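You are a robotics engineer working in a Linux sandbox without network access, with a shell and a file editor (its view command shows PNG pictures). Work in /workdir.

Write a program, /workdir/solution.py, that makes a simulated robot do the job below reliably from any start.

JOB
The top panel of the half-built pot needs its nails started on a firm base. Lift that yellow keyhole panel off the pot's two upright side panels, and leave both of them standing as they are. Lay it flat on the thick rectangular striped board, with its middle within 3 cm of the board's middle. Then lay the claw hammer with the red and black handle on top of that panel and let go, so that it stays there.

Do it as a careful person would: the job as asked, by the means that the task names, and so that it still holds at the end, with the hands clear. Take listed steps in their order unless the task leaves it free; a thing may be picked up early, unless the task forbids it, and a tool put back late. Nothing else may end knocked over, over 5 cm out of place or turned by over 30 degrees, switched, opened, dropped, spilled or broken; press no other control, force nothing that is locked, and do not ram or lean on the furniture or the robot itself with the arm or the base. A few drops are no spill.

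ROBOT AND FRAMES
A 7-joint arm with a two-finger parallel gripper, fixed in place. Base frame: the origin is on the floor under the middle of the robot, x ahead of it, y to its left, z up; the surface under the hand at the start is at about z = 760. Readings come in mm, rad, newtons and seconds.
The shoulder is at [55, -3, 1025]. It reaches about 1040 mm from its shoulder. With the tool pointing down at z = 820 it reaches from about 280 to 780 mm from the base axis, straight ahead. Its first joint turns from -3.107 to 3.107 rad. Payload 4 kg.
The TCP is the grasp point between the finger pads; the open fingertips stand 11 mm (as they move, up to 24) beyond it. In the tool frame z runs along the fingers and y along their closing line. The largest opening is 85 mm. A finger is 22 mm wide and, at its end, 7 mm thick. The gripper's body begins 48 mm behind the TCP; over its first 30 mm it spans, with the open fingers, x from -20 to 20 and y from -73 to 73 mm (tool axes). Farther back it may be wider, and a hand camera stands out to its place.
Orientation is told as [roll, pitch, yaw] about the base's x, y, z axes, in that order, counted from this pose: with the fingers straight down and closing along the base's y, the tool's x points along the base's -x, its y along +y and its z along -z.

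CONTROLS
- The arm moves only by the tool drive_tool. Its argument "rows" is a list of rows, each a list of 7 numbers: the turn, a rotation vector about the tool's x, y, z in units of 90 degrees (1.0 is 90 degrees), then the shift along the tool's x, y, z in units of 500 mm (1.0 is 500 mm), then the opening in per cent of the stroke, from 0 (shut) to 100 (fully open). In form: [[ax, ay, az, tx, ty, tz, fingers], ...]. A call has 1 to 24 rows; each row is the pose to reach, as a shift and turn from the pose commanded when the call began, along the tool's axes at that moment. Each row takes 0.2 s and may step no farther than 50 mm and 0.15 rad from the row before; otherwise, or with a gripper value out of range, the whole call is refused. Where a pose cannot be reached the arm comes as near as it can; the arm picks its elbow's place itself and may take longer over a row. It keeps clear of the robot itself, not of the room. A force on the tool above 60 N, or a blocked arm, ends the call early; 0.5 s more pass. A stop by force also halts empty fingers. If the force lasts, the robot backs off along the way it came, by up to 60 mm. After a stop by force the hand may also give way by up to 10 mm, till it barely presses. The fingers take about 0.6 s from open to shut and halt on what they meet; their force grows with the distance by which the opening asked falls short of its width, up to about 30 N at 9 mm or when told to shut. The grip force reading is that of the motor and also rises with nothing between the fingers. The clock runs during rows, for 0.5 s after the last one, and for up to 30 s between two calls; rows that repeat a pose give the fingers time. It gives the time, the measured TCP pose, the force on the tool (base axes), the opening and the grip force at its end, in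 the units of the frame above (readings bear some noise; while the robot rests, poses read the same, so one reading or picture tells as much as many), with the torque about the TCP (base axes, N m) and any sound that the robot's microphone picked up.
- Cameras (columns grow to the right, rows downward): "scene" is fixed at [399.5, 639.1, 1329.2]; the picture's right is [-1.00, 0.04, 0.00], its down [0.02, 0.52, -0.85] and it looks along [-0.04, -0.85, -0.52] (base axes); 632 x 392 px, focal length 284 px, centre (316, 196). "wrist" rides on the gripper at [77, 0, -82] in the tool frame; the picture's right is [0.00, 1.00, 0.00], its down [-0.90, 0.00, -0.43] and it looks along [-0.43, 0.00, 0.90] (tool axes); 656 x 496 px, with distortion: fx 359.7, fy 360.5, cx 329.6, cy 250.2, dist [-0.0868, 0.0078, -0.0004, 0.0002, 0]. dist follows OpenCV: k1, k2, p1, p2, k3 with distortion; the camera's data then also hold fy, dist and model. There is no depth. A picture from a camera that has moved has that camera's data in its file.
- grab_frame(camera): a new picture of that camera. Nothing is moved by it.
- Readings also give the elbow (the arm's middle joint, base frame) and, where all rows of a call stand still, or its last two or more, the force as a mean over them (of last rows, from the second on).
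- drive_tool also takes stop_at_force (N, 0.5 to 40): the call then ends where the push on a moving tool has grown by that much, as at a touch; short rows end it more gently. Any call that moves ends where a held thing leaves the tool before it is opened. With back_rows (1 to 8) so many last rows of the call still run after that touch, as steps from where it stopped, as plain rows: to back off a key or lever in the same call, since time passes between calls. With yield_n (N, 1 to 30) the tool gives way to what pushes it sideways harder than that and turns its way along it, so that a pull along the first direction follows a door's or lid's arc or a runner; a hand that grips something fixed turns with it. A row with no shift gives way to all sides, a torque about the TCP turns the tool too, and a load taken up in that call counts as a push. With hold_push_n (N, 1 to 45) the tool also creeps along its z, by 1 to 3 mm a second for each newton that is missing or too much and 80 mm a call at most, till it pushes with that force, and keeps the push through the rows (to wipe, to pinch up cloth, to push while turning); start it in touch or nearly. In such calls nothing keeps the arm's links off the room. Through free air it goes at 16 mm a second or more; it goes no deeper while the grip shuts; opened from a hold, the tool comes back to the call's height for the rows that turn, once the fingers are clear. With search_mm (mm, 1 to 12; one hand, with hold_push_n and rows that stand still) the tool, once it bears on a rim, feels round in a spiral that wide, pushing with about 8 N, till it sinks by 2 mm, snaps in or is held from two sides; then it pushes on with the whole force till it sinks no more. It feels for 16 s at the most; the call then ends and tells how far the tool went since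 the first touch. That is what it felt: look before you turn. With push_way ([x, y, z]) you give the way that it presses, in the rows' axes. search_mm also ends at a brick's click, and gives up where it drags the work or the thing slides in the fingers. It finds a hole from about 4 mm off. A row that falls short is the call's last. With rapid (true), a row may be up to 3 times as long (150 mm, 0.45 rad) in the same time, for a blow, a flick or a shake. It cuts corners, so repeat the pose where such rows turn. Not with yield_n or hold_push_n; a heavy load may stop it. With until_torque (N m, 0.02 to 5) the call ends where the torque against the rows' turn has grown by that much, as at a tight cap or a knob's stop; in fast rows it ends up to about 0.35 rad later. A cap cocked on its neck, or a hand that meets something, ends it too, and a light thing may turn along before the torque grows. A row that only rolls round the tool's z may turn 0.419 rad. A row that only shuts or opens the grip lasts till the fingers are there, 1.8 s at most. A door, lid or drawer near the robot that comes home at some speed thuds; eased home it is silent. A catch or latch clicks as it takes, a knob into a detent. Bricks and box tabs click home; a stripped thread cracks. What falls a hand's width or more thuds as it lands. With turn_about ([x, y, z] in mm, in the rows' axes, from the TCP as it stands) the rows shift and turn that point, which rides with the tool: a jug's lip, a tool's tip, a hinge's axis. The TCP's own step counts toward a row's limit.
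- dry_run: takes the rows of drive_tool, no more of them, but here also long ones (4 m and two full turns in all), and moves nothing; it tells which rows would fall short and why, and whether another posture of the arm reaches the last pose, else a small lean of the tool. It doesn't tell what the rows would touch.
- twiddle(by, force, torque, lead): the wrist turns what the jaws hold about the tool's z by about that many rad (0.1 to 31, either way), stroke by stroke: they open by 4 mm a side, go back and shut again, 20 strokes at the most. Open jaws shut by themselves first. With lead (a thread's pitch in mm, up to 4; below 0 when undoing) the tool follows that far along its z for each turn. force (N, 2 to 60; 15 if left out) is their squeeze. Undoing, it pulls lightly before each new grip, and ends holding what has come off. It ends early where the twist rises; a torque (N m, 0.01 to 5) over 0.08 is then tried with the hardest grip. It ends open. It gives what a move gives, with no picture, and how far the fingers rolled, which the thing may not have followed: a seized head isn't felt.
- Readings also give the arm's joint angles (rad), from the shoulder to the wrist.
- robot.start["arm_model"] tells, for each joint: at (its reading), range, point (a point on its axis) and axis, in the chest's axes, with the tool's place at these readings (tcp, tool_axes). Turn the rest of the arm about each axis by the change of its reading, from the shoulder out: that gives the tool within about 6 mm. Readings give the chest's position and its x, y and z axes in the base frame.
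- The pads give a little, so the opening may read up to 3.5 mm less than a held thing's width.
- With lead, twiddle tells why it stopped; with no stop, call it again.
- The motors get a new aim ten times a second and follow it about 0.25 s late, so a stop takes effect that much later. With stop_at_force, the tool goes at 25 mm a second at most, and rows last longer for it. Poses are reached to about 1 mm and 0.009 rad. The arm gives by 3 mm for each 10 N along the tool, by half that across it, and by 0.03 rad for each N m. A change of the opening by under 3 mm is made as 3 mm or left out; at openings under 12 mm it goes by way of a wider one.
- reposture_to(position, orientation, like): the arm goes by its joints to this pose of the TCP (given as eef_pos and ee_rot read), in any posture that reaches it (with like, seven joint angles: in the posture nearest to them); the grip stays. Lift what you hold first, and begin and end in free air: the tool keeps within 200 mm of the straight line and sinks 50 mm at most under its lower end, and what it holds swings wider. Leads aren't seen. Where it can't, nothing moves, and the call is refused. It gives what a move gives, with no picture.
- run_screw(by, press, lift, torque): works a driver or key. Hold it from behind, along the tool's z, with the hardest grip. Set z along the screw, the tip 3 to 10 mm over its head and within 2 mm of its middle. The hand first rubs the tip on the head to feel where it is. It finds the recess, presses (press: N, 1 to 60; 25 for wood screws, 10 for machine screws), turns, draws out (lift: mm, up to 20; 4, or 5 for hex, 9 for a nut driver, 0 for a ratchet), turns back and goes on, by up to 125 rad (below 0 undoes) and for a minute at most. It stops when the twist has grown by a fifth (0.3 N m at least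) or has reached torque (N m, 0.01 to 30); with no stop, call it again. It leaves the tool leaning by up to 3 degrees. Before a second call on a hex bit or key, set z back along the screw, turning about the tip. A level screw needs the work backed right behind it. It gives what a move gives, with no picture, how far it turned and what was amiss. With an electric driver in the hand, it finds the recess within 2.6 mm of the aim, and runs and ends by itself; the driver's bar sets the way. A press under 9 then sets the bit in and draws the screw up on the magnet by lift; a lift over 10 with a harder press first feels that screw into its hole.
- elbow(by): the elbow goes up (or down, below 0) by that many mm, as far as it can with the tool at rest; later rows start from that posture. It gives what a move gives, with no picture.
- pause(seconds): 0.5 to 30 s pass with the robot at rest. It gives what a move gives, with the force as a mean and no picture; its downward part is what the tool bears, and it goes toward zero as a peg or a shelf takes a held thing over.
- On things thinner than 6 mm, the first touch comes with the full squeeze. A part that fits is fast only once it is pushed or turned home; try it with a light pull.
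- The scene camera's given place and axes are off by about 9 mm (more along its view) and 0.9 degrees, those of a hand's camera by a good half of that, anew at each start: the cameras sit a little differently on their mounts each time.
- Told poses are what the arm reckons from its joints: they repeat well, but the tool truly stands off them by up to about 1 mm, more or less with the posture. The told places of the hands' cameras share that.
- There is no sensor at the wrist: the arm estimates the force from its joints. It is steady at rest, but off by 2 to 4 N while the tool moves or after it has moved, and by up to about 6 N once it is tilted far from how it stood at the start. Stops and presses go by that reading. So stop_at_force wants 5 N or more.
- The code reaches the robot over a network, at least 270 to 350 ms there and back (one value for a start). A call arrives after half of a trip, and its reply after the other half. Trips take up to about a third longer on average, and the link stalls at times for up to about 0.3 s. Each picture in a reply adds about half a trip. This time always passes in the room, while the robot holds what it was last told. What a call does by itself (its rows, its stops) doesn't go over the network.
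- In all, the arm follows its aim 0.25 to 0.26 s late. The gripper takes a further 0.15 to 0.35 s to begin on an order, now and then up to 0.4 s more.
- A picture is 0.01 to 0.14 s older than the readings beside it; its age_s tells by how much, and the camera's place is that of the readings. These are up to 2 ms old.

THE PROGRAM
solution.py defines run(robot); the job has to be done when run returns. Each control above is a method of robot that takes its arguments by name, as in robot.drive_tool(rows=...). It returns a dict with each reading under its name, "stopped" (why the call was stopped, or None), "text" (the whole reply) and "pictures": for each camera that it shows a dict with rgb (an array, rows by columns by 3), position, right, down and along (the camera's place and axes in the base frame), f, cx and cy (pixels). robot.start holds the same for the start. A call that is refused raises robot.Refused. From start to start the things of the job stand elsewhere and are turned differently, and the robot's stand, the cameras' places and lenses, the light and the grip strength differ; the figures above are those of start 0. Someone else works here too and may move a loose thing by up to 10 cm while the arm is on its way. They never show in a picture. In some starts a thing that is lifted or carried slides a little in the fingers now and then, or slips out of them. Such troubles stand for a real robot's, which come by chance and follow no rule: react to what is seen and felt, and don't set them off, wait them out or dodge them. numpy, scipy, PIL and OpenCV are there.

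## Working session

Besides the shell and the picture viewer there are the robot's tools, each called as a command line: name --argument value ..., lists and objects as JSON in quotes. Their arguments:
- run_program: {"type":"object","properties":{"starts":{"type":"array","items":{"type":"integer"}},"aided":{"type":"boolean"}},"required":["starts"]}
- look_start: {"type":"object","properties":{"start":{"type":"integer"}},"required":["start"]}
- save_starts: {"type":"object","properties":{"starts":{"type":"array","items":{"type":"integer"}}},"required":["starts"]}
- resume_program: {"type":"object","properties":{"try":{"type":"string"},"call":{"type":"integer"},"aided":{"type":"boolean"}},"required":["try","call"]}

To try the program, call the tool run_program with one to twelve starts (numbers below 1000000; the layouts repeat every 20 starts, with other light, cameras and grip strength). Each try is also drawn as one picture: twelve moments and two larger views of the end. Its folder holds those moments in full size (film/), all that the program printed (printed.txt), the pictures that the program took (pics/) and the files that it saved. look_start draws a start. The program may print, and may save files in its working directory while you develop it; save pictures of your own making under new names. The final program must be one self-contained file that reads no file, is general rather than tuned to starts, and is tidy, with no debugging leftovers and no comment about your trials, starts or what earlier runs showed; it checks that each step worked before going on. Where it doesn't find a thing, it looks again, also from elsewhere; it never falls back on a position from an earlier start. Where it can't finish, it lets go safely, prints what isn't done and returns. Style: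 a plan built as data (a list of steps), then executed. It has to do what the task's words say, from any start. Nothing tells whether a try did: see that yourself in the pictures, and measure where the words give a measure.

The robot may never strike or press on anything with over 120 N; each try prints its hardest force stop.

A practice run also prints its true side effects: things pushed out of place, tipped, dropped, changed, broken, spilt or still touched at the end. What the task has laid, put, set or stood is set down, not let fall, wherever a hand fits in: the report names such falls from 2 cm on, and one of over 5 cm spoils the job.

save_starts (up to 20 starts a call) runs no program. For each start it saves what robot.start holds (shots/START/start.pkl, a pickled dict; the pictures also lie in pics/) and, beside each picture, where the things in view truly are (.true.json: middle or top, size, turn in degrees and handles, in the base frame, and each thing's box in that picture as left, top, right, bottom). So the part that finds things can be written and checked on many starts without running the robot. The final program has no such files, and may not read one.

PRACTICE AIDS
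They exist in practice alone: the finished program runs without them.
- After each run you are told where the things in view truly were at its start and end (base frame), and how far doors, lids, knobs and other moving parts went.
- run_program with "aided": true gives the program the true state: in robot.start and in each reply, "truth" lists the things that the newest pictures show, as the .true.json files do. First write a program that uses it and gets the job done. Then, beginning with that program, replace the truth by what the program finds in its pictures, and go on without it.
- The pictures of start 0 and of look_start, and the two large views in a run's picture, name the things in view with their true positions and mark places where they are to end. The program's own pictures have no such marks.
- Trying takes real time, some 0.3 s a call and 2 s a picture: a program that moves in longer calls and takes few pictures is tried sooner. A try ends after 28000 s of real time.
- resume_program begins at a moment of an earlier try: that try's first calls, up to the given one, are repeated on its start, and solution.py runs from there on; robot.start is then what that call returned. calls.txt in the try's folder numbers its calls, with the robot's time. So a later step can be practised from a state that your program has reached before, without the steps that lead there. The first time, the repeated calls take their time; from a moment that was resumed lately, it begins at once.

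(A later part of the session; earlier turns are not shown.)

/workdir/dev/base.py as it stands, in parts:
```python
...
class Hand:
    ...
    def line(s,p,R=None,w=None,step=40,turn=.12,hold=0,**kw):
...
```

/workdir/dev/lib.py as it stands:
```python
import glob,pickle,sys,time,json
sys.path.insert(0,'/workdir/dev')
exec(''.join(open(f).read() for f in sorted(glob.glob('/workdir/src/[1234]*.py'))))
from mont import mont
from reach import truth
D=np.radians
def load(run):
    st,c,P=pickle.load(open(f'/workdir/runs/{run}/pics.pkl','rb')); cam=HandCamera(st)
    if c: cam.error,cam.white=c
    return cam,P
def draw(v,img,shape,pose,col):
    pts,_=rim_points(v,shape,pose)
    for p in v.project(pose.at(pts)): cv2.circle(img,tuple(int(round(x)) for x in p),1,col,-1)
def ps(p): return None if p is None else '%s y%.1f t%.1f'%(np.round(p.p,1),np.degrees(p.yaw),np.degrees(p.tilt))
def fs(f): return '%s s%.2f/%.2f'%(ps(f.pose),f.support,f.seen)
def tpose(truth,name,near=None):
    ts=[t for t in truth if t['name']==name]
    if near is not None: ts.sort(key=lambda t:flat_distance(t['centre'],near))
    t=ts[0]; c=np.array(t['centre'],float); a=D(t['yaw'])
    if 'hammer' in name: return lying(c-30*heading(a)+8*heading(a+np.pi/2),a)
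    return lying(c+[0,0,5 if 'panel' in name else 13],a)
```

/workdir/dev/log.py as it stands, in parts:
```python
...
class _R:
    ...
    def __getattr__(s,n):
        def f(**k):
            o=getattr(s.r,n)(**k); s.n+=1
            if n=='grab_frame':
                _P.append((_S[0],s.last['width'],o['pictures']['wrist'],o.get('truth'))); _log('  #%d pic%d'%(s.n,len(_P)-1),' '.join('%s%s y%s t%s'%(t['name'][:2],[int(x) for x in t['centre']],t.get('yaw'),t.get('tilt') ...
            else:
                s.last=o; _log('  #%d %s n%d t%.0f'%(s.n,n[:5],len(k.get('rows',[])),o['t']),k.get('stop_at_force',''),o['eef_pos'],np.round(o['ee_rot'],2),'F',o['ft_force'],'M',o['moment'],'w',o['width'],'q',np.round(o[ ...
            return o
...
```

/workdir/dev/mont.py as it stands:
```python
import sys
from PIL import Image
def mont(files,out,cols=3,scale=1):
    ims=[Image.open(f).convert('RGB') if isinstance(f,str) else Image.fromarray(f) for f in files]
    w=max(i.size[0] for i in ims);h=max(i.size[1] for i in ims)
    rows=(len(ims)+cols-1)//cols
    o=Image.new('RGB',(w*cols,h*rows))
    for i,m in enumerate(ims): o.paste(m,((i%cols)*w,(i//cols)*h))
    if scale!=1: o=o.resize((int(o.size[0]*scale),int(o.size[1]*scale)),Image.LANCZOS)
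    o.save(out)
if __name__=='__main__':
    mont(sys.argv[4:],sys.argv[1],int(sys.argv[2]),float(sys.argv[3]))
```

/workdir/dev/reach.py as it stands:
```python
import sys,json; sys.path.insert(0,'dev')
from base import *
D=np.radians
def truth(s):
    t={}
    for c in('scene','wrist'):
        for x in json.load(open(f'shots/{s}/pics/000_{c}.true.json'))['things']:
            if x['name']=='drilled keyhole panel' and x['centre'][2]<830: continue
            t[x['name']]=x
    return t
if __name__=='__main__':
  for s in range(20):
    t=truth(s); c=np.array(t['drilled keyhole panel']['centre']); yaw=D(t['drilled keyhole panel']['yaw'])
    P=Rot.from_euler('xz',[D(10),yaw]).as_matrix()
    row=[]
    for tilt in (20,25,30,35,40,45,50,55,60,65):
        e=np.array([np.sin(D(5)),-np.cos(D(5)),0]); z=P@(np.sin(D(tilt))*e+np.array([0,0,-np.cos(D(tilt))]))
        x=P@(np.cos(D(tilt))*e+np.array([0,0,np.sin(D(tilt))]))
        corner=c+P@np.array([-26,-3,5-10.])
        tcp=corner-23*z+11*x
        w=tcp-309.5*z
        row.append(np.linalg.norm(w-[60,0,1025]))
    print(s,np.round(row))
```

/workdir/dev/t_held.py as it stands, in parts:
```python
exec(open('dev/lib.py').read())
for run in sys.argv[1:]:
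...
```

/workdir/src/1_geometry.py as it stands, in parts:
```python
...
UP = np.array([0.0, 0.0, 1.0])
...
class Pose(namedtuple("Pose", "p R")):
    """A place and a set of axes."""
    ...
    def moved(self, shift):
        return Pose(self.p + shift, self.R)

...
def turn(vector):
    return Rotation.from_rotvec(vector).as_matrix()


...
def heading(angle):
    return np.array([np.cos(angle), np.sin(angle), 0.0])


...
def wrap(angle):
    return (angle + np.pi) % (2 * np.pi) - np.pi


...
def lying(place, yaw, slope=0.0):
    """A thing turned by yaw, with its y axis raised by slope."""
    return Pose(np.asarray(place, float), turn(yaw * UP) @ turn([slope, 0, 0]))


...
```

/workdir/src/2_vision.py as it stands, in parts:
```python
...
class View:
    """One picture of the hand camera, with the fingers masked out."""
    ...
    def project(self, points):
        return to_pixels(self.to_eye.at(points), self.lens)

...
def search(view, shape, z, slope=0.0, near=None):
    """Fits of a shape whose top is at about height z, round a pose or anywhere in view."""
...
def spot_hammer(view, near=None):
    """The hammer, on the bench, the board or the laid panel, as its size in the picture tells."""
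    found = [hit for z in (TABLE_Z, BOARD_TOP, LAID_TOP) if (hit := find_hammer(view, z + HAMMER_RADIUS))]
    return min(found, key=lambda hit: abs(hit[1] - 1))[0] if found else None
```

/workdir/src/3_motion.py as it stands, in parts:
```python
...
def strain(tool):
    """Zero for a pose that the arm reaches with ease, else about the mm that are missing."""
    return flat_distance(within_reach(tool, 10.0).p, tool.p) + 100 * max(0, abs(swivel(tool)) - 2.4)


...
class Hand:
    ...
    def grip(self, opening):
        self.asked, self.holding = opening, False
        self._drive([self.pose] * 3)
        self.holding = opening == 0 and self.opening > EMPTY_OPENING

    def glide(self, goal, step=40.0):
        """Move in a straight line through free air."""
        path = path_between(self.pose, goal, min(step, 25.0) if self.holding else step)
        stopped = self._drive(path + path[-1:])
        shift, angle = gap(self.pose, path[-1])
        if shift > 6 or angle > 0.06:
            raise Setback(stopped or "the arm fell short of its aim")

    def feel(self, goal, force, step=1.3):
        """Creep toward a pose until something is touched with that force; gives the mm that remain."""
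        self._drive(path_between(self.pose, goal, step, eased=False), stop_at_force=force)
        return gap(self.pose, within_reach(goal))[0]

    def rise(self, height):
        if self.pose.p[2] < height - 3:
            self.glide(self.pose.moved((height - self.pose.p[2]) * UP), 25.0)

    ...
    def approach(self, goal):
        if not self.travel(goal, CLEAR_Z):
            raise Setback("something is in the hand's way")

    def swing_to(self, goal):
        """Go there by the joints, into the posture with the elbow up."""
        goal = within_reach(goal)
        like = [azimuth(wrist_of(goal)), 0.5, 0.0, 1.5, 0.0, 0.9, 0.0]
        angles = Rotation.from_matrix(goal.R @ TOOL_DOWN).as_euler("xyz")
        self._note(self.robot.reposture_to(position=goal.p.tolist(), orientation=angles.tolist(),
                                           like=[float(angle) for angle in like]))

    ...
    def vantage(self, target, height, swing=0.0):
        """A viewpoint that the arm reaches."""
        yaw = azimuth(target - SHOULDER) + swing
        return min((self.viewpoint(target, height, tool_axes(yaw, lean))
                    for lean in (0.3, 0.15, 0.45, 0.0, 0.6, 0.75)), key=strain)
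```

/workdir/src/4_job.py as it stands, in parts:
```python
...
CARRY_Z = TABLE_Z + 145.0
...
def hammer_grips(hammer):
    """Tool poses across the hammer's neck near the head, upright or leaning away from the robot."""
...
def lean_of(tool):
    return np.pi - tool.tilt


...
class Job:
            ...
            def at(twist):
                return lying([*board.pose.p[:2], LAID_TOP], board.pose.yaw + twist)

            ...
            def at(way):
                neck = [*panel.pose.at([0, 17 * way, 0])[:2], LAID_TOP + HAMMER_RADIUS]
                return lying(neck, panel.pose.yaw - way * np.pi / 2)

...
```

View /tmp/m.png

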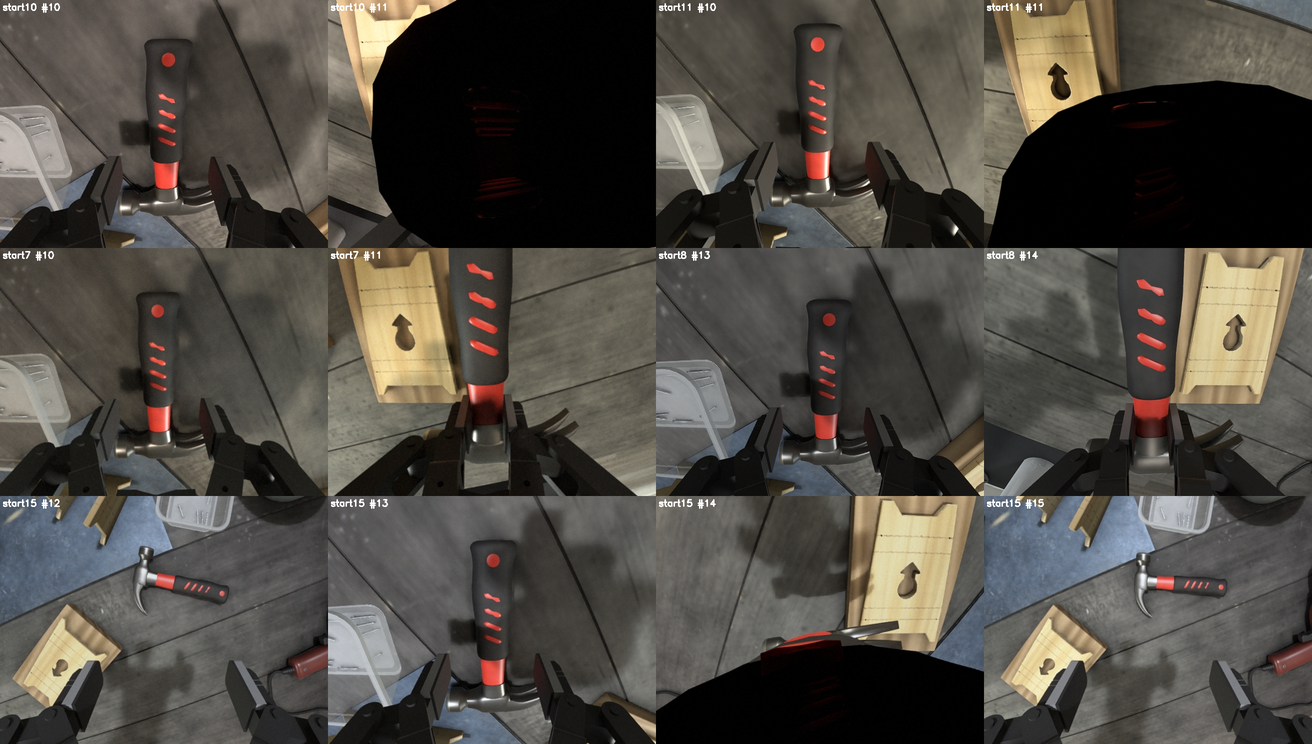

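```bash
cd /workdir && cat > dev/t_hang.py <<'EOF'
import re,glob,sys,numpy as np
for run in sys.argv[1:]:
  for d in sorted(glob.glob(f'/workdir/runs/{run}*'),key=lambda d:int(d.split('start')[-1])):
    L=open(d+'/log.txt').read().split('\n'); step=''; o=[]; c=None; g=None
    for i,l in enumerate(L):
        if l.startswith('STEP'): step=l[5:]; first=True
        m=re.search(r'cl\[(-?\d+), (-?\d+), (\d+)\] y(\S+) t(\d+)',l)
        if step=='lift the hammer' and m: c=np.array([float(m[k]) for k in (1,2,3)]); a=np.radians(float(m[4]))
        if step=='lift the hammer' and ' drive n3' in l and first and float(re.search(r' w ([\d.]+)',l)[1])<30:
            first=False
            p=np.array(eval(re.search(r'\[[^]]*\]',l)[0]))-c; r=re.findall(r'\[([^]]*)\]',l)[1].split()
            g='x%.1f y%.1f z%.1f%s w%s'%(p[0]*np.cos(a)+p[1]*np.sin(a)+30,-p[0]*np.sin(a)+p[1]*np.cos(a)-8,p[2],'P' if c[2]>790 else '',re.search(r' w ([\d.]+)',l)[1])
        if step.startswith('lay the hammer') and m and first:
            first=False; o.append(g+' HANG '+m[5]+' |')
    print(d.split('/')[-1],*o[:6])
EOF
python dev/t_hang.py 007 008 009
cat > dev/t_rect.py <<'EOF'
exec(open('dev/lib.py').read())
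ims=[]
for run,i in (('009_start10',10),('009_start7',10),('008_start13',13)):
    cam,P=load(run); v=View(P[i][2],cam,P[i][1]); H=spot_hammer(v); print(ps(H),ps(tpose(P[i][3],'claw hammer')))
    xs=np.arange(-70,130,1/6); ys=np.arange(-45,45,1/6) if ims else np.arange(-70,60,1/6)
    G=np.stack([*np.meshgrid(xs,ys),np.zeros((len(ys),len(xs)))],-1)
    px=v.project(H.at(G)).astype(np.float32)
    im=cv2.remap(P[i][2]['rgb'],px,None,cv2.INTER_CUBIC); im=(255*(im/255)**0.6).astype(np.uint8)
    for x in range(-70,130,10):
        u=int((x+70)*6); cv2.line(im,(u,0),(u,12),(255,255,0),1); cv2.putText(im,str(x),(u-10,26),0,0.4,(255,255,0),1); im[::6,u]=(0,255,255)
    ims.append(im if not ims else im[90:-90])
cv2.imwrite('/tmp/m.png',np.vstack(ims)[...,::-1])
EOF
python dev/t_rect.py
```

```text
007_start0 x-4.6 y-1.2 z13.6 w23.2 HANG 20 |
007_start1 x-5.8 y-0.7 z13.7 w23.2 HANG 21 | x-2.5 y0.7 z15.4P w23.5 HANG 23 |
007_start12 x-6.3 y-3.1 z17.3 w23.2 HANG 2 | x-4.3 y0.2 z14.8P w23.7 HANG 1 | x-4.9 y-1.5 z15.0P w23.2 HANG 1 | x-3.8 y0.4 z15.1P w23.7 HANG 1 |
007_start13 x3.1 y-0.4 z13.9 w23.9 HANG 20 | x2.8 y0.1 z14.5 w23.9 HANG 18 | x1.9 y0.2 z14.4 w23.9 HANG 13 | x2.3 y-0.6 z14.4 w23.9 HANG 14 |
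008_start0 x-12.0 y-1.0 z13.6 w22.8 HANG 14 |
008_start2 x-15.0 y1.1 z14.2 w22.8 HANG 2 |
008_start3 x-12.3 y-0.7 z14.1 w22.7 HANG 3 |
008_start4 x-11.1 y-0.5 z14.3 w22.8 HANG 2 |
008_start5 x-12.6 y0.8 z14.2 w22.8 HANG 6 |
008_start13 x-12.6 y-0.2 z14.3 w22.8 HANG 3 |
009_start6 x-12.3 y1.6 z14.2 w22.9 HANG 3 |
009_start7 x-11.0 y1.4 z13.7 w22.9 HANG 3 | x-10.6 y-0.4 z12.8P w22.9 HANG 1 | x-11.0 y-1.0 z13.3P w22.9 HANG 1 | x-11.1 y-1.3 z13.0P w22.9 HANG 1 |
009_start8 x-8.8 y-0.9 z14.5 w23.2 HANG 3 | x-8.6 y-2.0 z13.1P w23.2 HANG 1 | x-8.7 y-1.7 z13.4P w23.2 HANG 1 | x-8.9 y-0.9 z13.3P w23.2 HANG 1 |
009_start9 x-10.8 y1.3 z13.7 w22.8 HANG 3 | x-8.8 y-1.4 z13.1P w23.2 HANG 22 | x-11.4 y0.9 z13.6 w22.8 HANG 2 | x-9.1 y-1.8 z13.1P w23.2 HANG 67 |
009_start10 x-9.5 y0.8 z13.5 w22.8 HANG 51 | x-9.4 y0.0 z13.7 w22.8 HANG 54 | x-9.8 y0.5 z13.4 w22.8 HANG 51 | x-10.4 y0.7 z13.5 w22.8 HANG 53 |
009_start11 x-11.8 y1.5 z14.6 w22.7 HANG 62 | x-12.1 y0.3 z14.2 w22.7 HANG 68 | x-10.7 y2.5 z13.8 w22.7 HANG 70 | x-10.6 y1.9 z14.2 w22.7 HANG 47 |
009_start14 x-11.4 y1.4 z14.4 w22.8 HANG 3 | x-8.9 y-0.9 z13.5P w23.3 HANG 1 | x-8.5 y-1.4 z13.3P w23.3 HANG 1 | x-8.9 y-0.4 z13.6P w23.3 HANG 1 |
009_start15 x-11.4 y-0.9 z13.8 w22.6 HANG 63 | x-10.6 y-0.2 z14.1 w22.6 HANG 63 | x-11.6 y-0.2 z14.0 w22.6 HANG 47 | x-11.4 y-0.2 z14.5 w22.6 HANG 50 |
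009_start16 x-10.5 y-0.7 z14.1 w22.8 HANG 37 |
009_start17 x-10.9 y-0.1 z13.1 w22.7 HANG 3 | x-10.9 y-0.4 z13.6P w22.7 HANG 1 | x-11.2 y-0.4 z13.5P w22.7 HANG 1 | x-10.8 y-0.1 z13.7P w22.7 HANG 1 |
009_start18 x-9.3 y-0.0 z13.3 w22.9 HANG 7 | x-9.6 y-1.3 z13.1P w23.1 HANG 8 | x-9.7 y-0.9 z13.2P w22.9 HANG 6 | x-9.0 y-0.6 z13.4P w23.1 HANG 1 |
009_start19 x-12.6 y1.5 z14.4 w22.9 HANG 2 | x-11.7 y-1.4 z13.3P w22.9 HANG 1 | x-12.9 y-0.2 z14.2 w22.9 HANG 3 | x-12.4 y-2.1 z13.3P w22.9 HANG 61 | x-11.0 y-0.2 z13.5 w22.9 HANG 48 | x-11.7 y1.7 z14.1 w22.9 HANG 47 |
[ 665.  -369.1  773. ] y-123.9 t0.0 [ 666.  -367.2  773. ] y-123.0 t0.0
[ 666.7 -318.7  773. ] y-125.1 t0.0 [ 666.  -317.2  773. ] y-123.0 t0.0
[615.4 232.7 773. ] y-123.9 t0.0 [616.  232.8 773. ] y-123.0 t0.0
```

View /tmp/m.png

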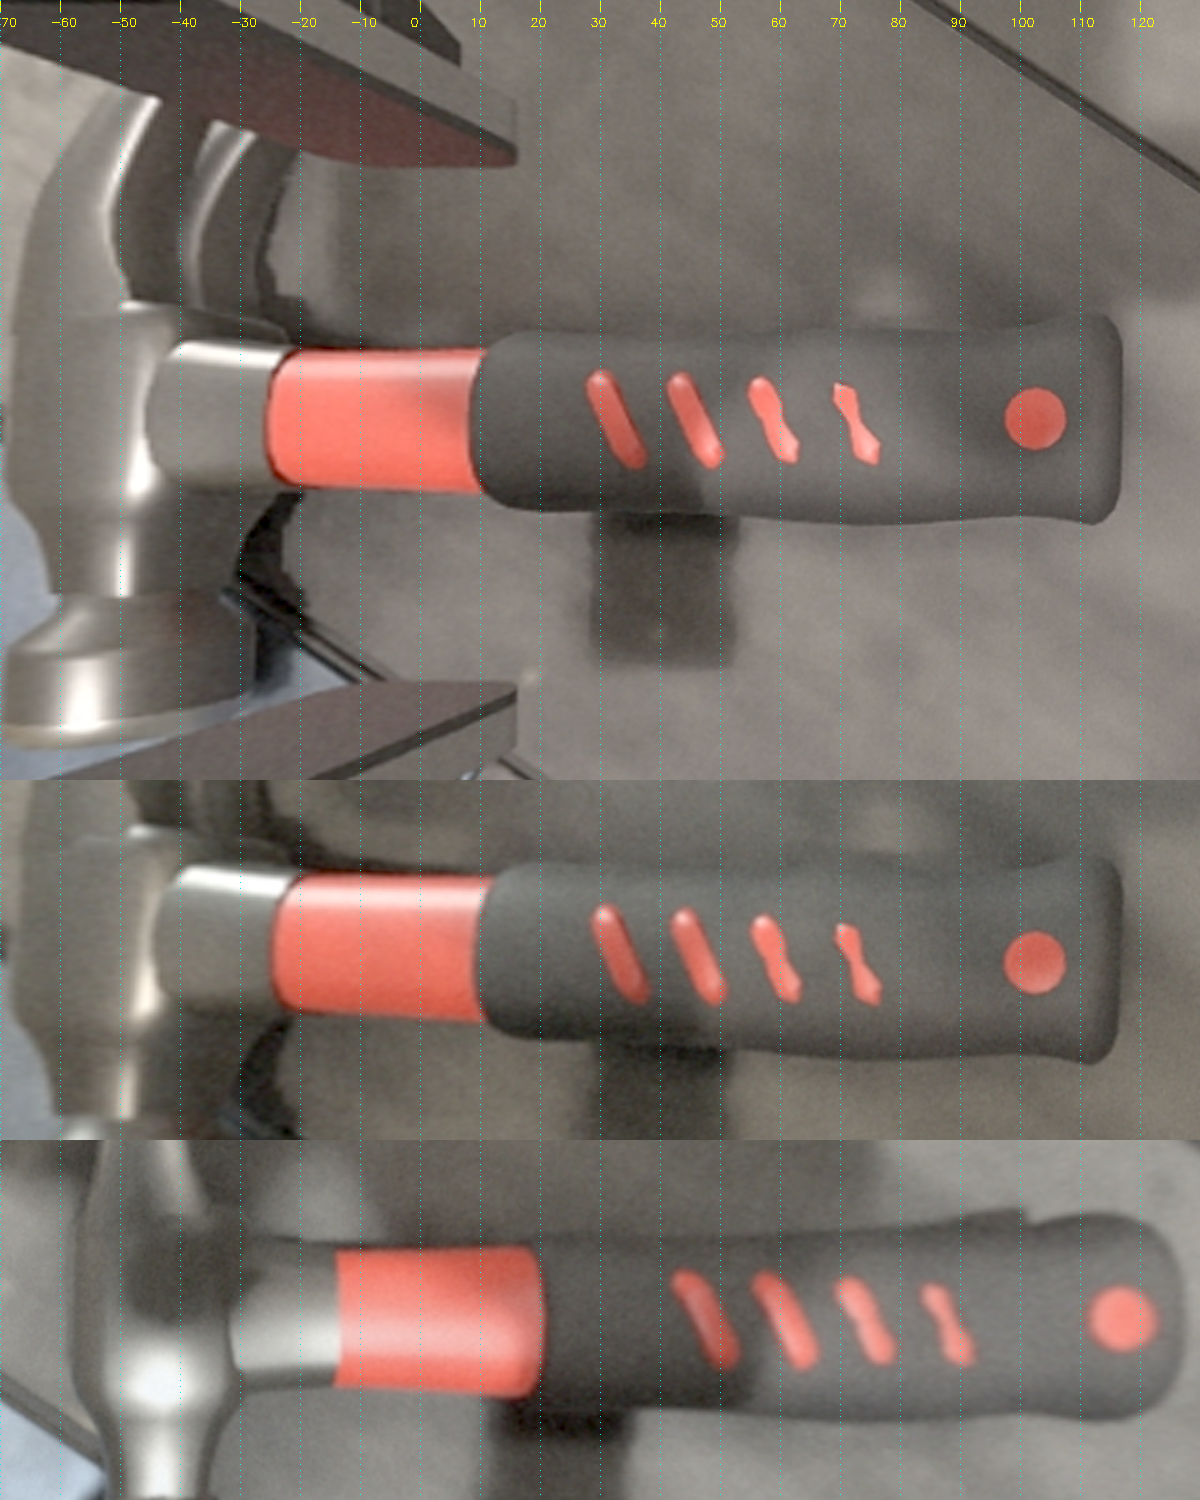

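```bash
cd /workdir && cat > dev/exp_grip.py <<'EOF'

def run(robot):
    global HAMMER_BALANCE
    job=Job(robot); hand=job.hand
    def T():
        r=robot.grab_frame(camera='wrist'); t=[t for t in r['truth'] if t['name']=='claw hammer']
        if not t: t=[t for t in robot.grab_frame(camera='scene')['truth'] if t['name']=='claw hammer']
        t=t[0]; a=np.radians(t['yaw'])
        return lying(np.array(t['centre'],float)-30*heading(a)+8*heading(a+np.pi/2),a),t['tilt']
    hand.swing_to(hand.vantage(job.focus,500.0))
    H,_=T()
    for x in XS:
        HAMMER_BALANCE=x
        H=lying([*H.p[:2],773],H.yaw)
        tool=min(hammer_grips(H),key=lambda t:strain(t)+20*lean_of(t)+3*abs(wrap(t.yaw-H.yaw)))
        hand.grip(44 if x>0 else 38); hand.approach(tool.moved(35*UP))
        left=hand.feel(tool,6.0)
        if left>3:
            print(x,'blocked',round(left,1)); hand.glide(tool.moved(40*UP)); continue
        hand.grip(0); o=[hand.opening]
        hand.glide(hand.pose.moved(20*UP),5.0); o.append(T()[1])
        hand.rise(CARRY_Z-50); o.append(T()[1]); a=hand.pose
        hand.glide(Pose(a.p+[-60,60,0],turn(1.2*UP)@a.R)); o.append(T()[1])
        hand.glide(a); o.append(T()[1])
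        hand.feel(tool,25.0,step=4.0); hand.grip(44); hand.glide(tool.moved(40*UP),8.0)
        H,_=T(); print(x,o)
EOF
(cat src/1_geometry.py src/2_vision.py src/3_motion.py src/4_job.py; echo 'XS=[-11,-15,-18,-21,3,30,45]'; cat dev/exp_grip.py) > solution.py
```

```text
(no output)
```

run_program --starts '[10,11,15]' --aided true

```text
start 10: the program crashed; ended at 247 s after 106 calls; force stops 0; side effects: work panel doesn't lie flat; picture: runs/010_start10/film.png
truly, at the start (base frame, mm): drilled keyhole panel middle [862.0, -327.0, 836.0], turned 38.0 degrees; scrap board middle [532.0, -119.0, 772.0], turned 116.0 degrees; claw hammer middle [643.0, -388.0, 773.0], turned -123.0 degrees; plain panel middle [891.0, -296.0, 798.0], turned 123.0 degrees; plain panel middle [826.0, -347.0, 798.0], turned 133.0 degrees; wooden pot middle [622.0, 153.0, 841.0], turned -88.0 degrees; wooden pot middle [723.0, 168.0, 842.0], turned -89.0 degrees
truly, at the end (base frame, mm): drilled keyhole panel middle [867.0, -325.0, 836.0], turned 38.0 degrees; scrap board middle [532.0, -119.0, 772.0], turned 116.0 degrees; claw hammer middle [630.0, -402.0, 773.0], turned -123.0 degrees; plain panel middle [895.0, -294.0, 798.0], turned 124.0 degrees; plain panel middle [830.0, -345.0, 798.0], turned 133.0 degrees; nail middle [750.0, -465.0, 763.0], turned -15.0 degrees; nail middle [747.0, -473.0, 763.0], turned -22.0 degrees; nail middle [742.0, -479.0, 763.0], turned -28.0 degrees; nail middle [772.0, -441.0, 763.0], turned -3.0 degrees; clear tub middle [798.0, -478.0, 789.0], turned -121.0 degrees; nail middle [775.0, -497.0, 763.0], turned -34.0 degrees; nail middle [812.0, -448.0, 763.0], turned -32.0 degrees; nail jug middle [822.0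, -646.0, 822.0], turned 11.0 degrees; rubber mat middle [881.0, -142.0, 761.0], turned -90.0 degrees; drilled keyhole panel middle [873.0, -39.0, 798.0], turned -117.0 degrees; pliers handle middle [574.0, -789.0, 767.0], turned to 0.0 degrees (shut 0.0, open 30.0)
truly, parts that move: pliers handle turns from 0 (shut) to 30 (open) degrees: 0 at the start, 0 to 0 on the way, 0 at the end
-11 [22.8, 27, 31, 32, 31]
-15 [22.4, 10, 10, 10, 11]
-18 [22.4, 3, 3, 2, 3]
-21 [22.4, 3, 3, 3, 2]
3 [24.0, 21, 52, 52, 52]
Traceback (most recent call last):
  File "solution.py", line 1081, in run
    hand.feel(tool,25.0,step=4.0); hand.grip(44); hand.glide(tool.moved(40*UP),8.0)
                                                  ~~~~~~~~~~^^^^^^^^^^^^^^^^^^^^^^^
  File "solution.py", line 651, in glide
    raise Setback(stopped or "the arm fell short of its aim")
<run_path>.Setback: the arm fell short of its aim

start 11: the program crashed; ended at 251 s after 105 calls; force stops 0; side effects: work panel doesn't lie flat; picture: runs/010_start11/film.png
truly, at the start (base frame, mm): drilled keyhole panel middle [812.0, -227.0, 836.0], turned 38.0 degrees; scrap board middle [546.0, 84.0, 772.0], turned -79.0 degrees; claw hammer middle [593.0, -288.0, 773.0], turned -123.0 degrees; plain panel middle [841.0, -196.0, 798.0], turned 123.0 degrees; plain panel middle [776.0, -247.0, 798.0], turned 133.0 degrees; drill trigger middle [399.0, -529.0, 785.0], slid to -0.0 (shut 0.0, open 8.0); electric drill middle [410.0, -522.0, 784.0], turned -8.0 degrees; drill chuck middle [500.0, -594.0, 791.0], turned to -0.0 degrees (shut 0.0, open 360.0)
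truly, at the end (base frame, mm): drilled keyhole panel middle [814.0, -227.0, 836.0], turned 38.0 degrees; scrap board middle [546.0, 84.0, 772.0], turned -79.0 degrees; claw hammer middle [578.0, -320.0, 773.0], turned -120.0 degrees; plain panel middle [842.0, -196.0, 798.0], turned 123.0 degrees; plain panel middle [777.0, -247.0, 798.0], turned 132.0 degrees; nail middle [700.0, -365.0, 763.0], turned -15.0 degrees; nail middle [692.0, -379.0, 763.0], turned -28.0 degrees; nail middle [697.0, -373.0, 763.0], turned -22.0 degrees; nail middle [722.0, -341.0, 763.0], turned -3.0 degrees; nail middle [725.0, -397.0, 763.0], turned -34.0 degrees; clear tub middle [748.0, -378.0, 789.0], turned -121.0 degrees; nail middle [762.0, -348.0, 763.0], turned -32.0 degrees; nail middle [750.0, -390.0, 763.0], turned -50.0 degrees; nail middle [781.0, -371.0, 763.0], turned -13.0 degrees; nail middle [788.0, -370.0, 763.0], turned -55.0 degrees; nail jug middle [772.0, -546.0, 822.0], turned 11.0 degrees
truly, parts that move: drill trigger slides from 0 (shut) to 8 (open) mm: -0 at the start, -0 to -0 on the way, -0 at the end; drill chuck turns from 0 (shut) to 360 (open) degrees: -0 at the start, -0 to -0 on the way, -0 at the end; pliers handle turns from 0 (shut) to 30 (open) degrees: 0 at the start, 0 to 0 on the way, 0 at the end
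-11 [22.7, 26, 66, 66, 68]
-15 [22.7, 18, 19, 19, 19]
-18 [22.4, 2, 4, 9, 8]
-21 [22.4, 3, 3, 3, 4]
3 [24.1, 21, 61, 61, 61]
Traceback (most recent call last):
  File "solution.py", line 1081, in run
    hand.feel(tool,25.0,step=4.0); hand.grip(44); hand.glide(tool.moved(40*UP),8.0)
                                                  ~~~~~~~~~~^^^^^^^^^^^^^^^^^^^^^^^
  File "solution.py", line 651, in glide
    raise Setback(stopped or "the arm fell short of its aim")
<run_path>.Setback: the arm fell short of its aim

start 15: the program ran to its end; ended at 264 s after 110 calls; force stops 0; side effects: work panel doesn't lie flat; picture: runs/010_start15/film.png
truly, at the start (base frame, mm): drilled keyhole panel middle [812.0, -177.0, 836.0], turned 38.0 degrees; scrap board middle [540.0, 22.0, 772.0], turned 27.0 degrees; claw hammer middle [593.0, -238.0, 773.0], turned -123.0 degrees; plain panel middle [841.0, -146.0, 798.0], turned 123.0 degrees; plain panel middle [776.0, -197.0, 798.0], turned 133.0 degrees; drill trigger middle [399.0, -479.0, 785.0], slid to -0.0 (shut 0.0, open 8.0); electric drill middle [410.0, -472.0, 784.0], turned -8.0 degrees; drill chuck middle [500.0, -544.0, 791.0], turned to -0.0 degrees (shut 0.0, open 360.0)
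truly, at the end (base frame, mm): drilled keyhole panel middle [813.0, -177.0, 836.0], turned 38.0 degrees; scrap board middle [540.0, 22.0, 772.0], turned 27.0 degrees; claw hammer middle [594.0, -257.0, 773.0], turned -118.0 degrees; plain panel middle [841.0, -146.0, 798.0], turned 123.0 degrees; plain panel middle [776.0, -197.0, 798.0], turned 132.0 degrees; nail middle [692.0, -329.0, 763.0], turned -28.0 degrees; nail middle [700.0, -315.0, 763.0], turned -15.0 degrees; nail middle [697.0, -323.0, 763.0], turned -22.0 degrees; nail middle [722.0, -291.0, 763.0], turned -3.0 degrees; nail middle [725.0, -347.0, 763.0], turned -34.0 degrees; clear tub middle [748.0, -328.0, 789.0], turned -121.0 degrees; nail middle [750.0, -340.0, 763.0], turned -50.0 degrees; nail middle [762.0, -298.0, 763.0], turned -32.0 degrees; nail middle [781.0, -321.0, 763.0], turned -13.0 degrees; nail middle [788.0, -320.0, 763.0], turned -55.0 degrees; nail jug middle [772.0, -496.0, 822.0], turned 11.0 degrees
truly, parts that move: drill trigger slides from 0 (shut) to 8 (open) mm: -0 at the start, -0 to -0 on the way, -0 at the end; drill chuck turns from 0 (shut) to 360 (open) degrees: -0 at the start, -0 to -0 on the way, -0 at the end; nail drawer slides from 0 (shut) to 300 (open) mm: 0 at the start, 0 to 0 on the way, 0 at the end; pliers handle turns from 0 (shut) to 30 (open) degrees: 0 at the start, 0 to 0 on the way, 0 at the end
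-11 [22.6, 28, 40, 45, 45]
-15 [22.2, 3, 3, 17, 20]
-18 [22.2, 3, 3, 4, 3]
-21 blocked 6.8
3 [24.2, 20, 47, 48, 48]
30 [30.8, 12, 53, 52, 52]
45 [32.0, 11, 44, 43, 44]
```

```bash
cd /workdir && f(){ sed 's/ dr\[8[0-9][0-9][^]]*\] y[-0-9.]* t[0-9]*//g; s/ M \[[^]]*\]//; s/ pl\[[^]]*\] y[-0-9.]* t[0-9]*//g;  s/stopped in row \([0-9]*\): the force on the tool changed.*/STOP\1/; s/, /,/g' | grep -v '^    ' | cut -c1-190; }; tail -52 runs/009_start15/log.txt | f | sed 's/ q \[[^]]*\]//' | tail -26; echo; grep -n -m1 'fell short' runs/009_start9/log.txt; n=$(grep -n -m1 'fell short' runs/009_start9/log.txt | cut -d: -f1); sed -n "$((n-16)),$((n+16))p" runs/009_start9/log.txt | f
```

```text
  #165 drive n10 t467 10.0 [610.1,-233.0,821.0] [0.  0.  1.1] F [-0.5,1.3,-0.1] w 46.4  
  #166 drive n24 t473 6.0 [610.3,-233.1,791.1] [0.  0.  1.1] F [-2.6,0.4,-1.4] w 46.4  
  #167 drive n3 t474 6.0 [610.3,-233.2,787.2] [0.  0.  1.1] F [-1.5,-0.4,-2.5] w 46.4  
  #168 drive n3 t476  [610.2,-233.2,787.5] [0.   0.   1.11] F [-2.0,-1.2,-1.9] w 22.6  
  #169 drive n7 t478  [610.0,-233.5,806.9] [0.   0.   1.11] F [0.6,0.6,-5.2] w 22.6  
  #170 drive n7 t481  [609.6,-233.1,905.1] [0.   0.   1.11] F [-0.5,0.7,-5.6] w 22.6  
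STEP lay the hammer on the panel
  #171 drive n24 t487  [567.4,-179.6,906.1] [0.  0.  2.9] F [-0.7,0.3,-4.7] w 22.6  
  #172 drive n24 t492  [490.1,-83.5,908.0] [ 0.01 -0.   -1.15] F [-1.0,1.3,-5.6] w 22.6  
  #173 drive n18 t497  [467.4,-55.1,907.7] [ 0.01 -0.   -1.1 ] F [-0.2,-0.8,-6.1] w 22.6  
  #174 pic27 dr[540,23,790] y-153.0 t0 sc[540,22,772] y27.0 t0 cl[460,-24,916] y117.0 t50
  #175 drive n6 t499  [467.9,-54.4,980.5] [ 0.01 -0.   -1.1 ] F [0.6,0.0,-5.7] w 22.6  
  #176 drive n6 t502  [403.5,-57.4,1019.0] [ 0.01 -0.   -1.1 ] F [0.4,-0.2,-5.0] w 22.6  
  #177 pic28 dr[540,23,790] y-153.0 t0 sc[540,22,772] y27.0 t0 cl[396,-27,1027] y117.0 t50
  #178 drive n8 t505  [354.2,-60.4,1109.1] [ 0.   -0.01 -1.1 ] F [-0.3,0.5,-4.6] w 22.6  
  #179 pic29 dr[540,23,790] y-153.0 t0 sc[540,22,772] y27.0 t0 cl[347,-30,1117] y117.0 t50
  #180 drive n24 t511  [680.7,84.2,1019.9] [ 0.01 -0.   -1.09] F [-1.4,1.0,-4.6] w 22.6  
  #181 drive n1 t512  [680.6,84.1,1020.2] [ 0.01 -0.   -1.09] F [-1.3,0.9,-4.5] w 22.6  
  #182 pic30 dr[540,23,790] y-153.0 t0 sc[540,22,772] y27.0 t0 cl[673,115,1028] y117.0 t50
  #183 drive n8 t516  [666.2,113.4,1109.2] [ 0.  -0.  -1.1] F [-0.6,-0.8,-5.9] w 22.6  
  #184 pic31 dr[540,23,790] y-153.0 t0 sc[540,22,772] y27.0 t0 cl[659,144,1117] y117.0 t50
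SETBACK lay the hammer on the panel Setback('the panel is not in sight')
  #185 drive n24 t522  [653.0,18.9,1048.7] [ 0.  -0.  -2.9] F [0.4,0.6,-5.2] w 22.6  
  #186 drive n24 t524  [648.6,-9.3,1030.8] [-0.    0.    2.89] F [-0.3,-0.1,-1.6] w 0.0 stopped in row 5: the held thing left the tool; the commanded pose 
  #187 drive n3 t526  [648.6,-9.4,1030.7] [0.   0.   2.89] F [-0.8,-0.2,-1.7] w 46.8  
  #188 drive n8 t528  [648.3,-9.4,1065.8] [0.   0.   2.89] F [0.3,0.8,-2.1] w 46.8  

280:SETBACK find the hammer Setback('the arm fell short of its aim')
  #167 drive n15 t391 10.0 [460.2,4.7,862.9] [-0.    0.01 -2.78] F [0.0,1.1,-4.6] w 22.8 q [-2.5,-0.6,-2.2,1.9,-0.6,0.9,1.0] STOP11
  #168 drive n24 t392 5.0 [459.4,4.2,860.9] [ 0.   -0.   -2.79] F [-0.3,-0.3,-3.9] w 22.8 q [-2.5,-0.6,-2.2,1.9,-0.6,0.9,1.0] STOP5
  #169 drive n24 t395 9.0 [460.0,4.4,859.6] [ 0.    0.   -2.79] F [-0.2,-0.6,-2.4] w 22.8 q [-2.5,-0.6,-2.2,1.9,-0.7,0.9,1.0] STOP6
SETBACK lay the hammer on the panel Setback('the hammer is held up above its place')
  #170 drive n3 t396  [459.4,3.0,905.9] [-0.01  0.   -2.79] F [-1.5,-0.2,-3.6] w 22.8 q [-2.5,-0.6,-2.1,1.9,-0.6,1.0,1.0]  
  #171 drive n24 t402  [599.1,-103.5,904.7] [-0.    0.    1.36] F [-1.1,1.6,-4.8] w 22.8 q [-2.8,-1.0,-1.8,1.3,-1.0,1.5,-0.9]  
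  #172 drive n17 t406  [673.0,-159.9,904.9] [-0.  0.  1.] F [-0.1,0.9,-3.2] w 22.8 q [-3.0,-1.1,-1.8,0.9,-1.1,1.6,-1.4]  
  #173 drive n23 t410 10.0 [672.1,-161.1,826.5] [-0.01  0.    0.99] F [1.4,-0.2,-3.8] w 22.8 q [-3.0,-1.2,-1.8,1.0,-1.1,1.5,-1.3] STOP19
  #174 drive n24 t412 5.0 [672.2,-160.9,824.7] [-0.01  0.    1.  ] F [1.8,-0.2,-0.8] w 22.8 q [-3.0,-1.2,-1.8,1.0,-1.2,1.5,-1.3] STOP5
  #175 drive n24 t415 9.0 [671.1,-163.8,820.7] [-0.01  0.    0.99] F [0.7,0.5,-1.2] w 22.8 q [-3.0,-1.2,-1.8,1.0,-1.2,1.5,-1.3] STOP9
  #176 drive n21 t417 9.0 [671.0,-164.7,818.2] [-0.01  0.    0.99] F [0.2,0.3,-6.0] w 22.8 q [-3.0,-1.2,-1.8,1.0,-1.2,1.5,-1.3] STOP4
  #177 drive n3 t418  [671.1,-163.9,819.2] [-0.01  0.    0.99] F [-0.2,0.0,-2.7] w 47.2 q [-3.0,-1.2,-1.8,1.0,-1.2,1.5,-1.3]  
  #178 drive n8 t421  [671.5,-163.8,854.4] [-0.01  0.    0.99] F [-0.4,0.1,-2.8] w 47.2 q [-3.0,-1.2,-1.8,1.0,-1.1,1.6,-1.3]  
  #179 drive n9 t423  [671.5,-162.7,967.9] [-0.01  0.    0.99] F [0.3,-0.3,-1.1] w 47.2 q [-3.1,-1.1,-1.6,0.8,-1.3,1.9,-1.4]  
STEP find the hammer
  #180 drive n2 t424  [670.6,-161.6,972.5] [-0.02  0.    0.99] F [0.8,0.9,-2.1] w 47.2 q [-3.1,-1.1,-1.6,0.8,-1.3,1.9,-1.4]  
SETBACK find the hammer Setback('the arm fell short of its aim')
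  #181 drive n2 t425  [671.4,-160.9,979.6] [-0.02  0.    1.  ] F [1.3,1.1,-2.8] w 47.2 q [-3.1,-1.1,-1.6,0.8,-1.3,1.9,-1.4]  
STEP find the hammer
  #182 drive n3 t427  [671.4,-160.9,979.6] [-0.02  0.    1.  ] F [1.2,1.2,-2.8] w 85.2 q [-3.1,-1.1,-1.6,0.8,-1.3,1.9,-1.4]  
  #183 drive n24 t433  [596.5,-161.1,1017.3] [0.   0.3  2.86] F [2.3,-0.5,-0.9] w 85.2 q [-2.7,-0.9,-1.6,1.4,-1.1,1.4,0.8]  
  #184 drive n7 t435  [588.9,-160.8,1021.6] [0.   0.3  2.86] F [2.0,-1.3,0.6] w 85.2 q [-2.7,-0.9,-1.6,1.5,-1.1,1.4,0.8]  
  #185 pic35 dr[486,13,790] y110.0 t0 sc[485,16,772] y80.0 t0 cl[631,-211,773] y-125.0 t2
STEP lift the hammer
  #186 drive n3 t437  [588.9,-160.8,1021.4] [0.   0.3  2.86] F [1.9,-1.3,0.7] w 60.4 q [-2.7,-0.9,-1.6,1.5,-1.1,1.4,0.8]  
  #187 drive n24 t442  [619.8,-203.1,992.7] [-0.    0.04  1.2 ] F [0.0,1.8,-0.6] w 60.4 q [-3.1,-1.1,-1.5,0.9,-1.2,1.9,-1.0]  
  #188 drive n8 t443  [622.1,-203.2,992.6] [-0.    0.04  1.2 ] F [-0.3,0.8,-0.6] w 60.4 q [-3.1,-1.1,-1.5,0.9,-1.2,1.9,-1.0]  
SETBACK lift the hammer Setback('the arm fell short of its aim')
STEP find the hammer
  #189 drive n3 t445  [622.9,-202.7,992.6] [-0.    0.04  1.2 ] F [-0.7,0.4,-1.1] w 85.2 q [-3.1,-1.1,-1.5,0.9,-1.2,1.9,-1.0]  
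  #190 drive n24 t451  [579.4,-179.1,1009.1] [0.   0.3  2.83] F [-0.5,-0.5,-0.5] w 85.2 q [-2.8,-0.9,-1.6,1.5,-1.1,1.4,0.8]  
  #191 drive n3 t452  [578.6,-179.8,1010.3] [0.   0.3  2.83] F [-0.5,-0.4,-0.6] w 85.2 q [-2.8,-0.9,-1.6,1.5,-1.1,1.4,0.8]  
```

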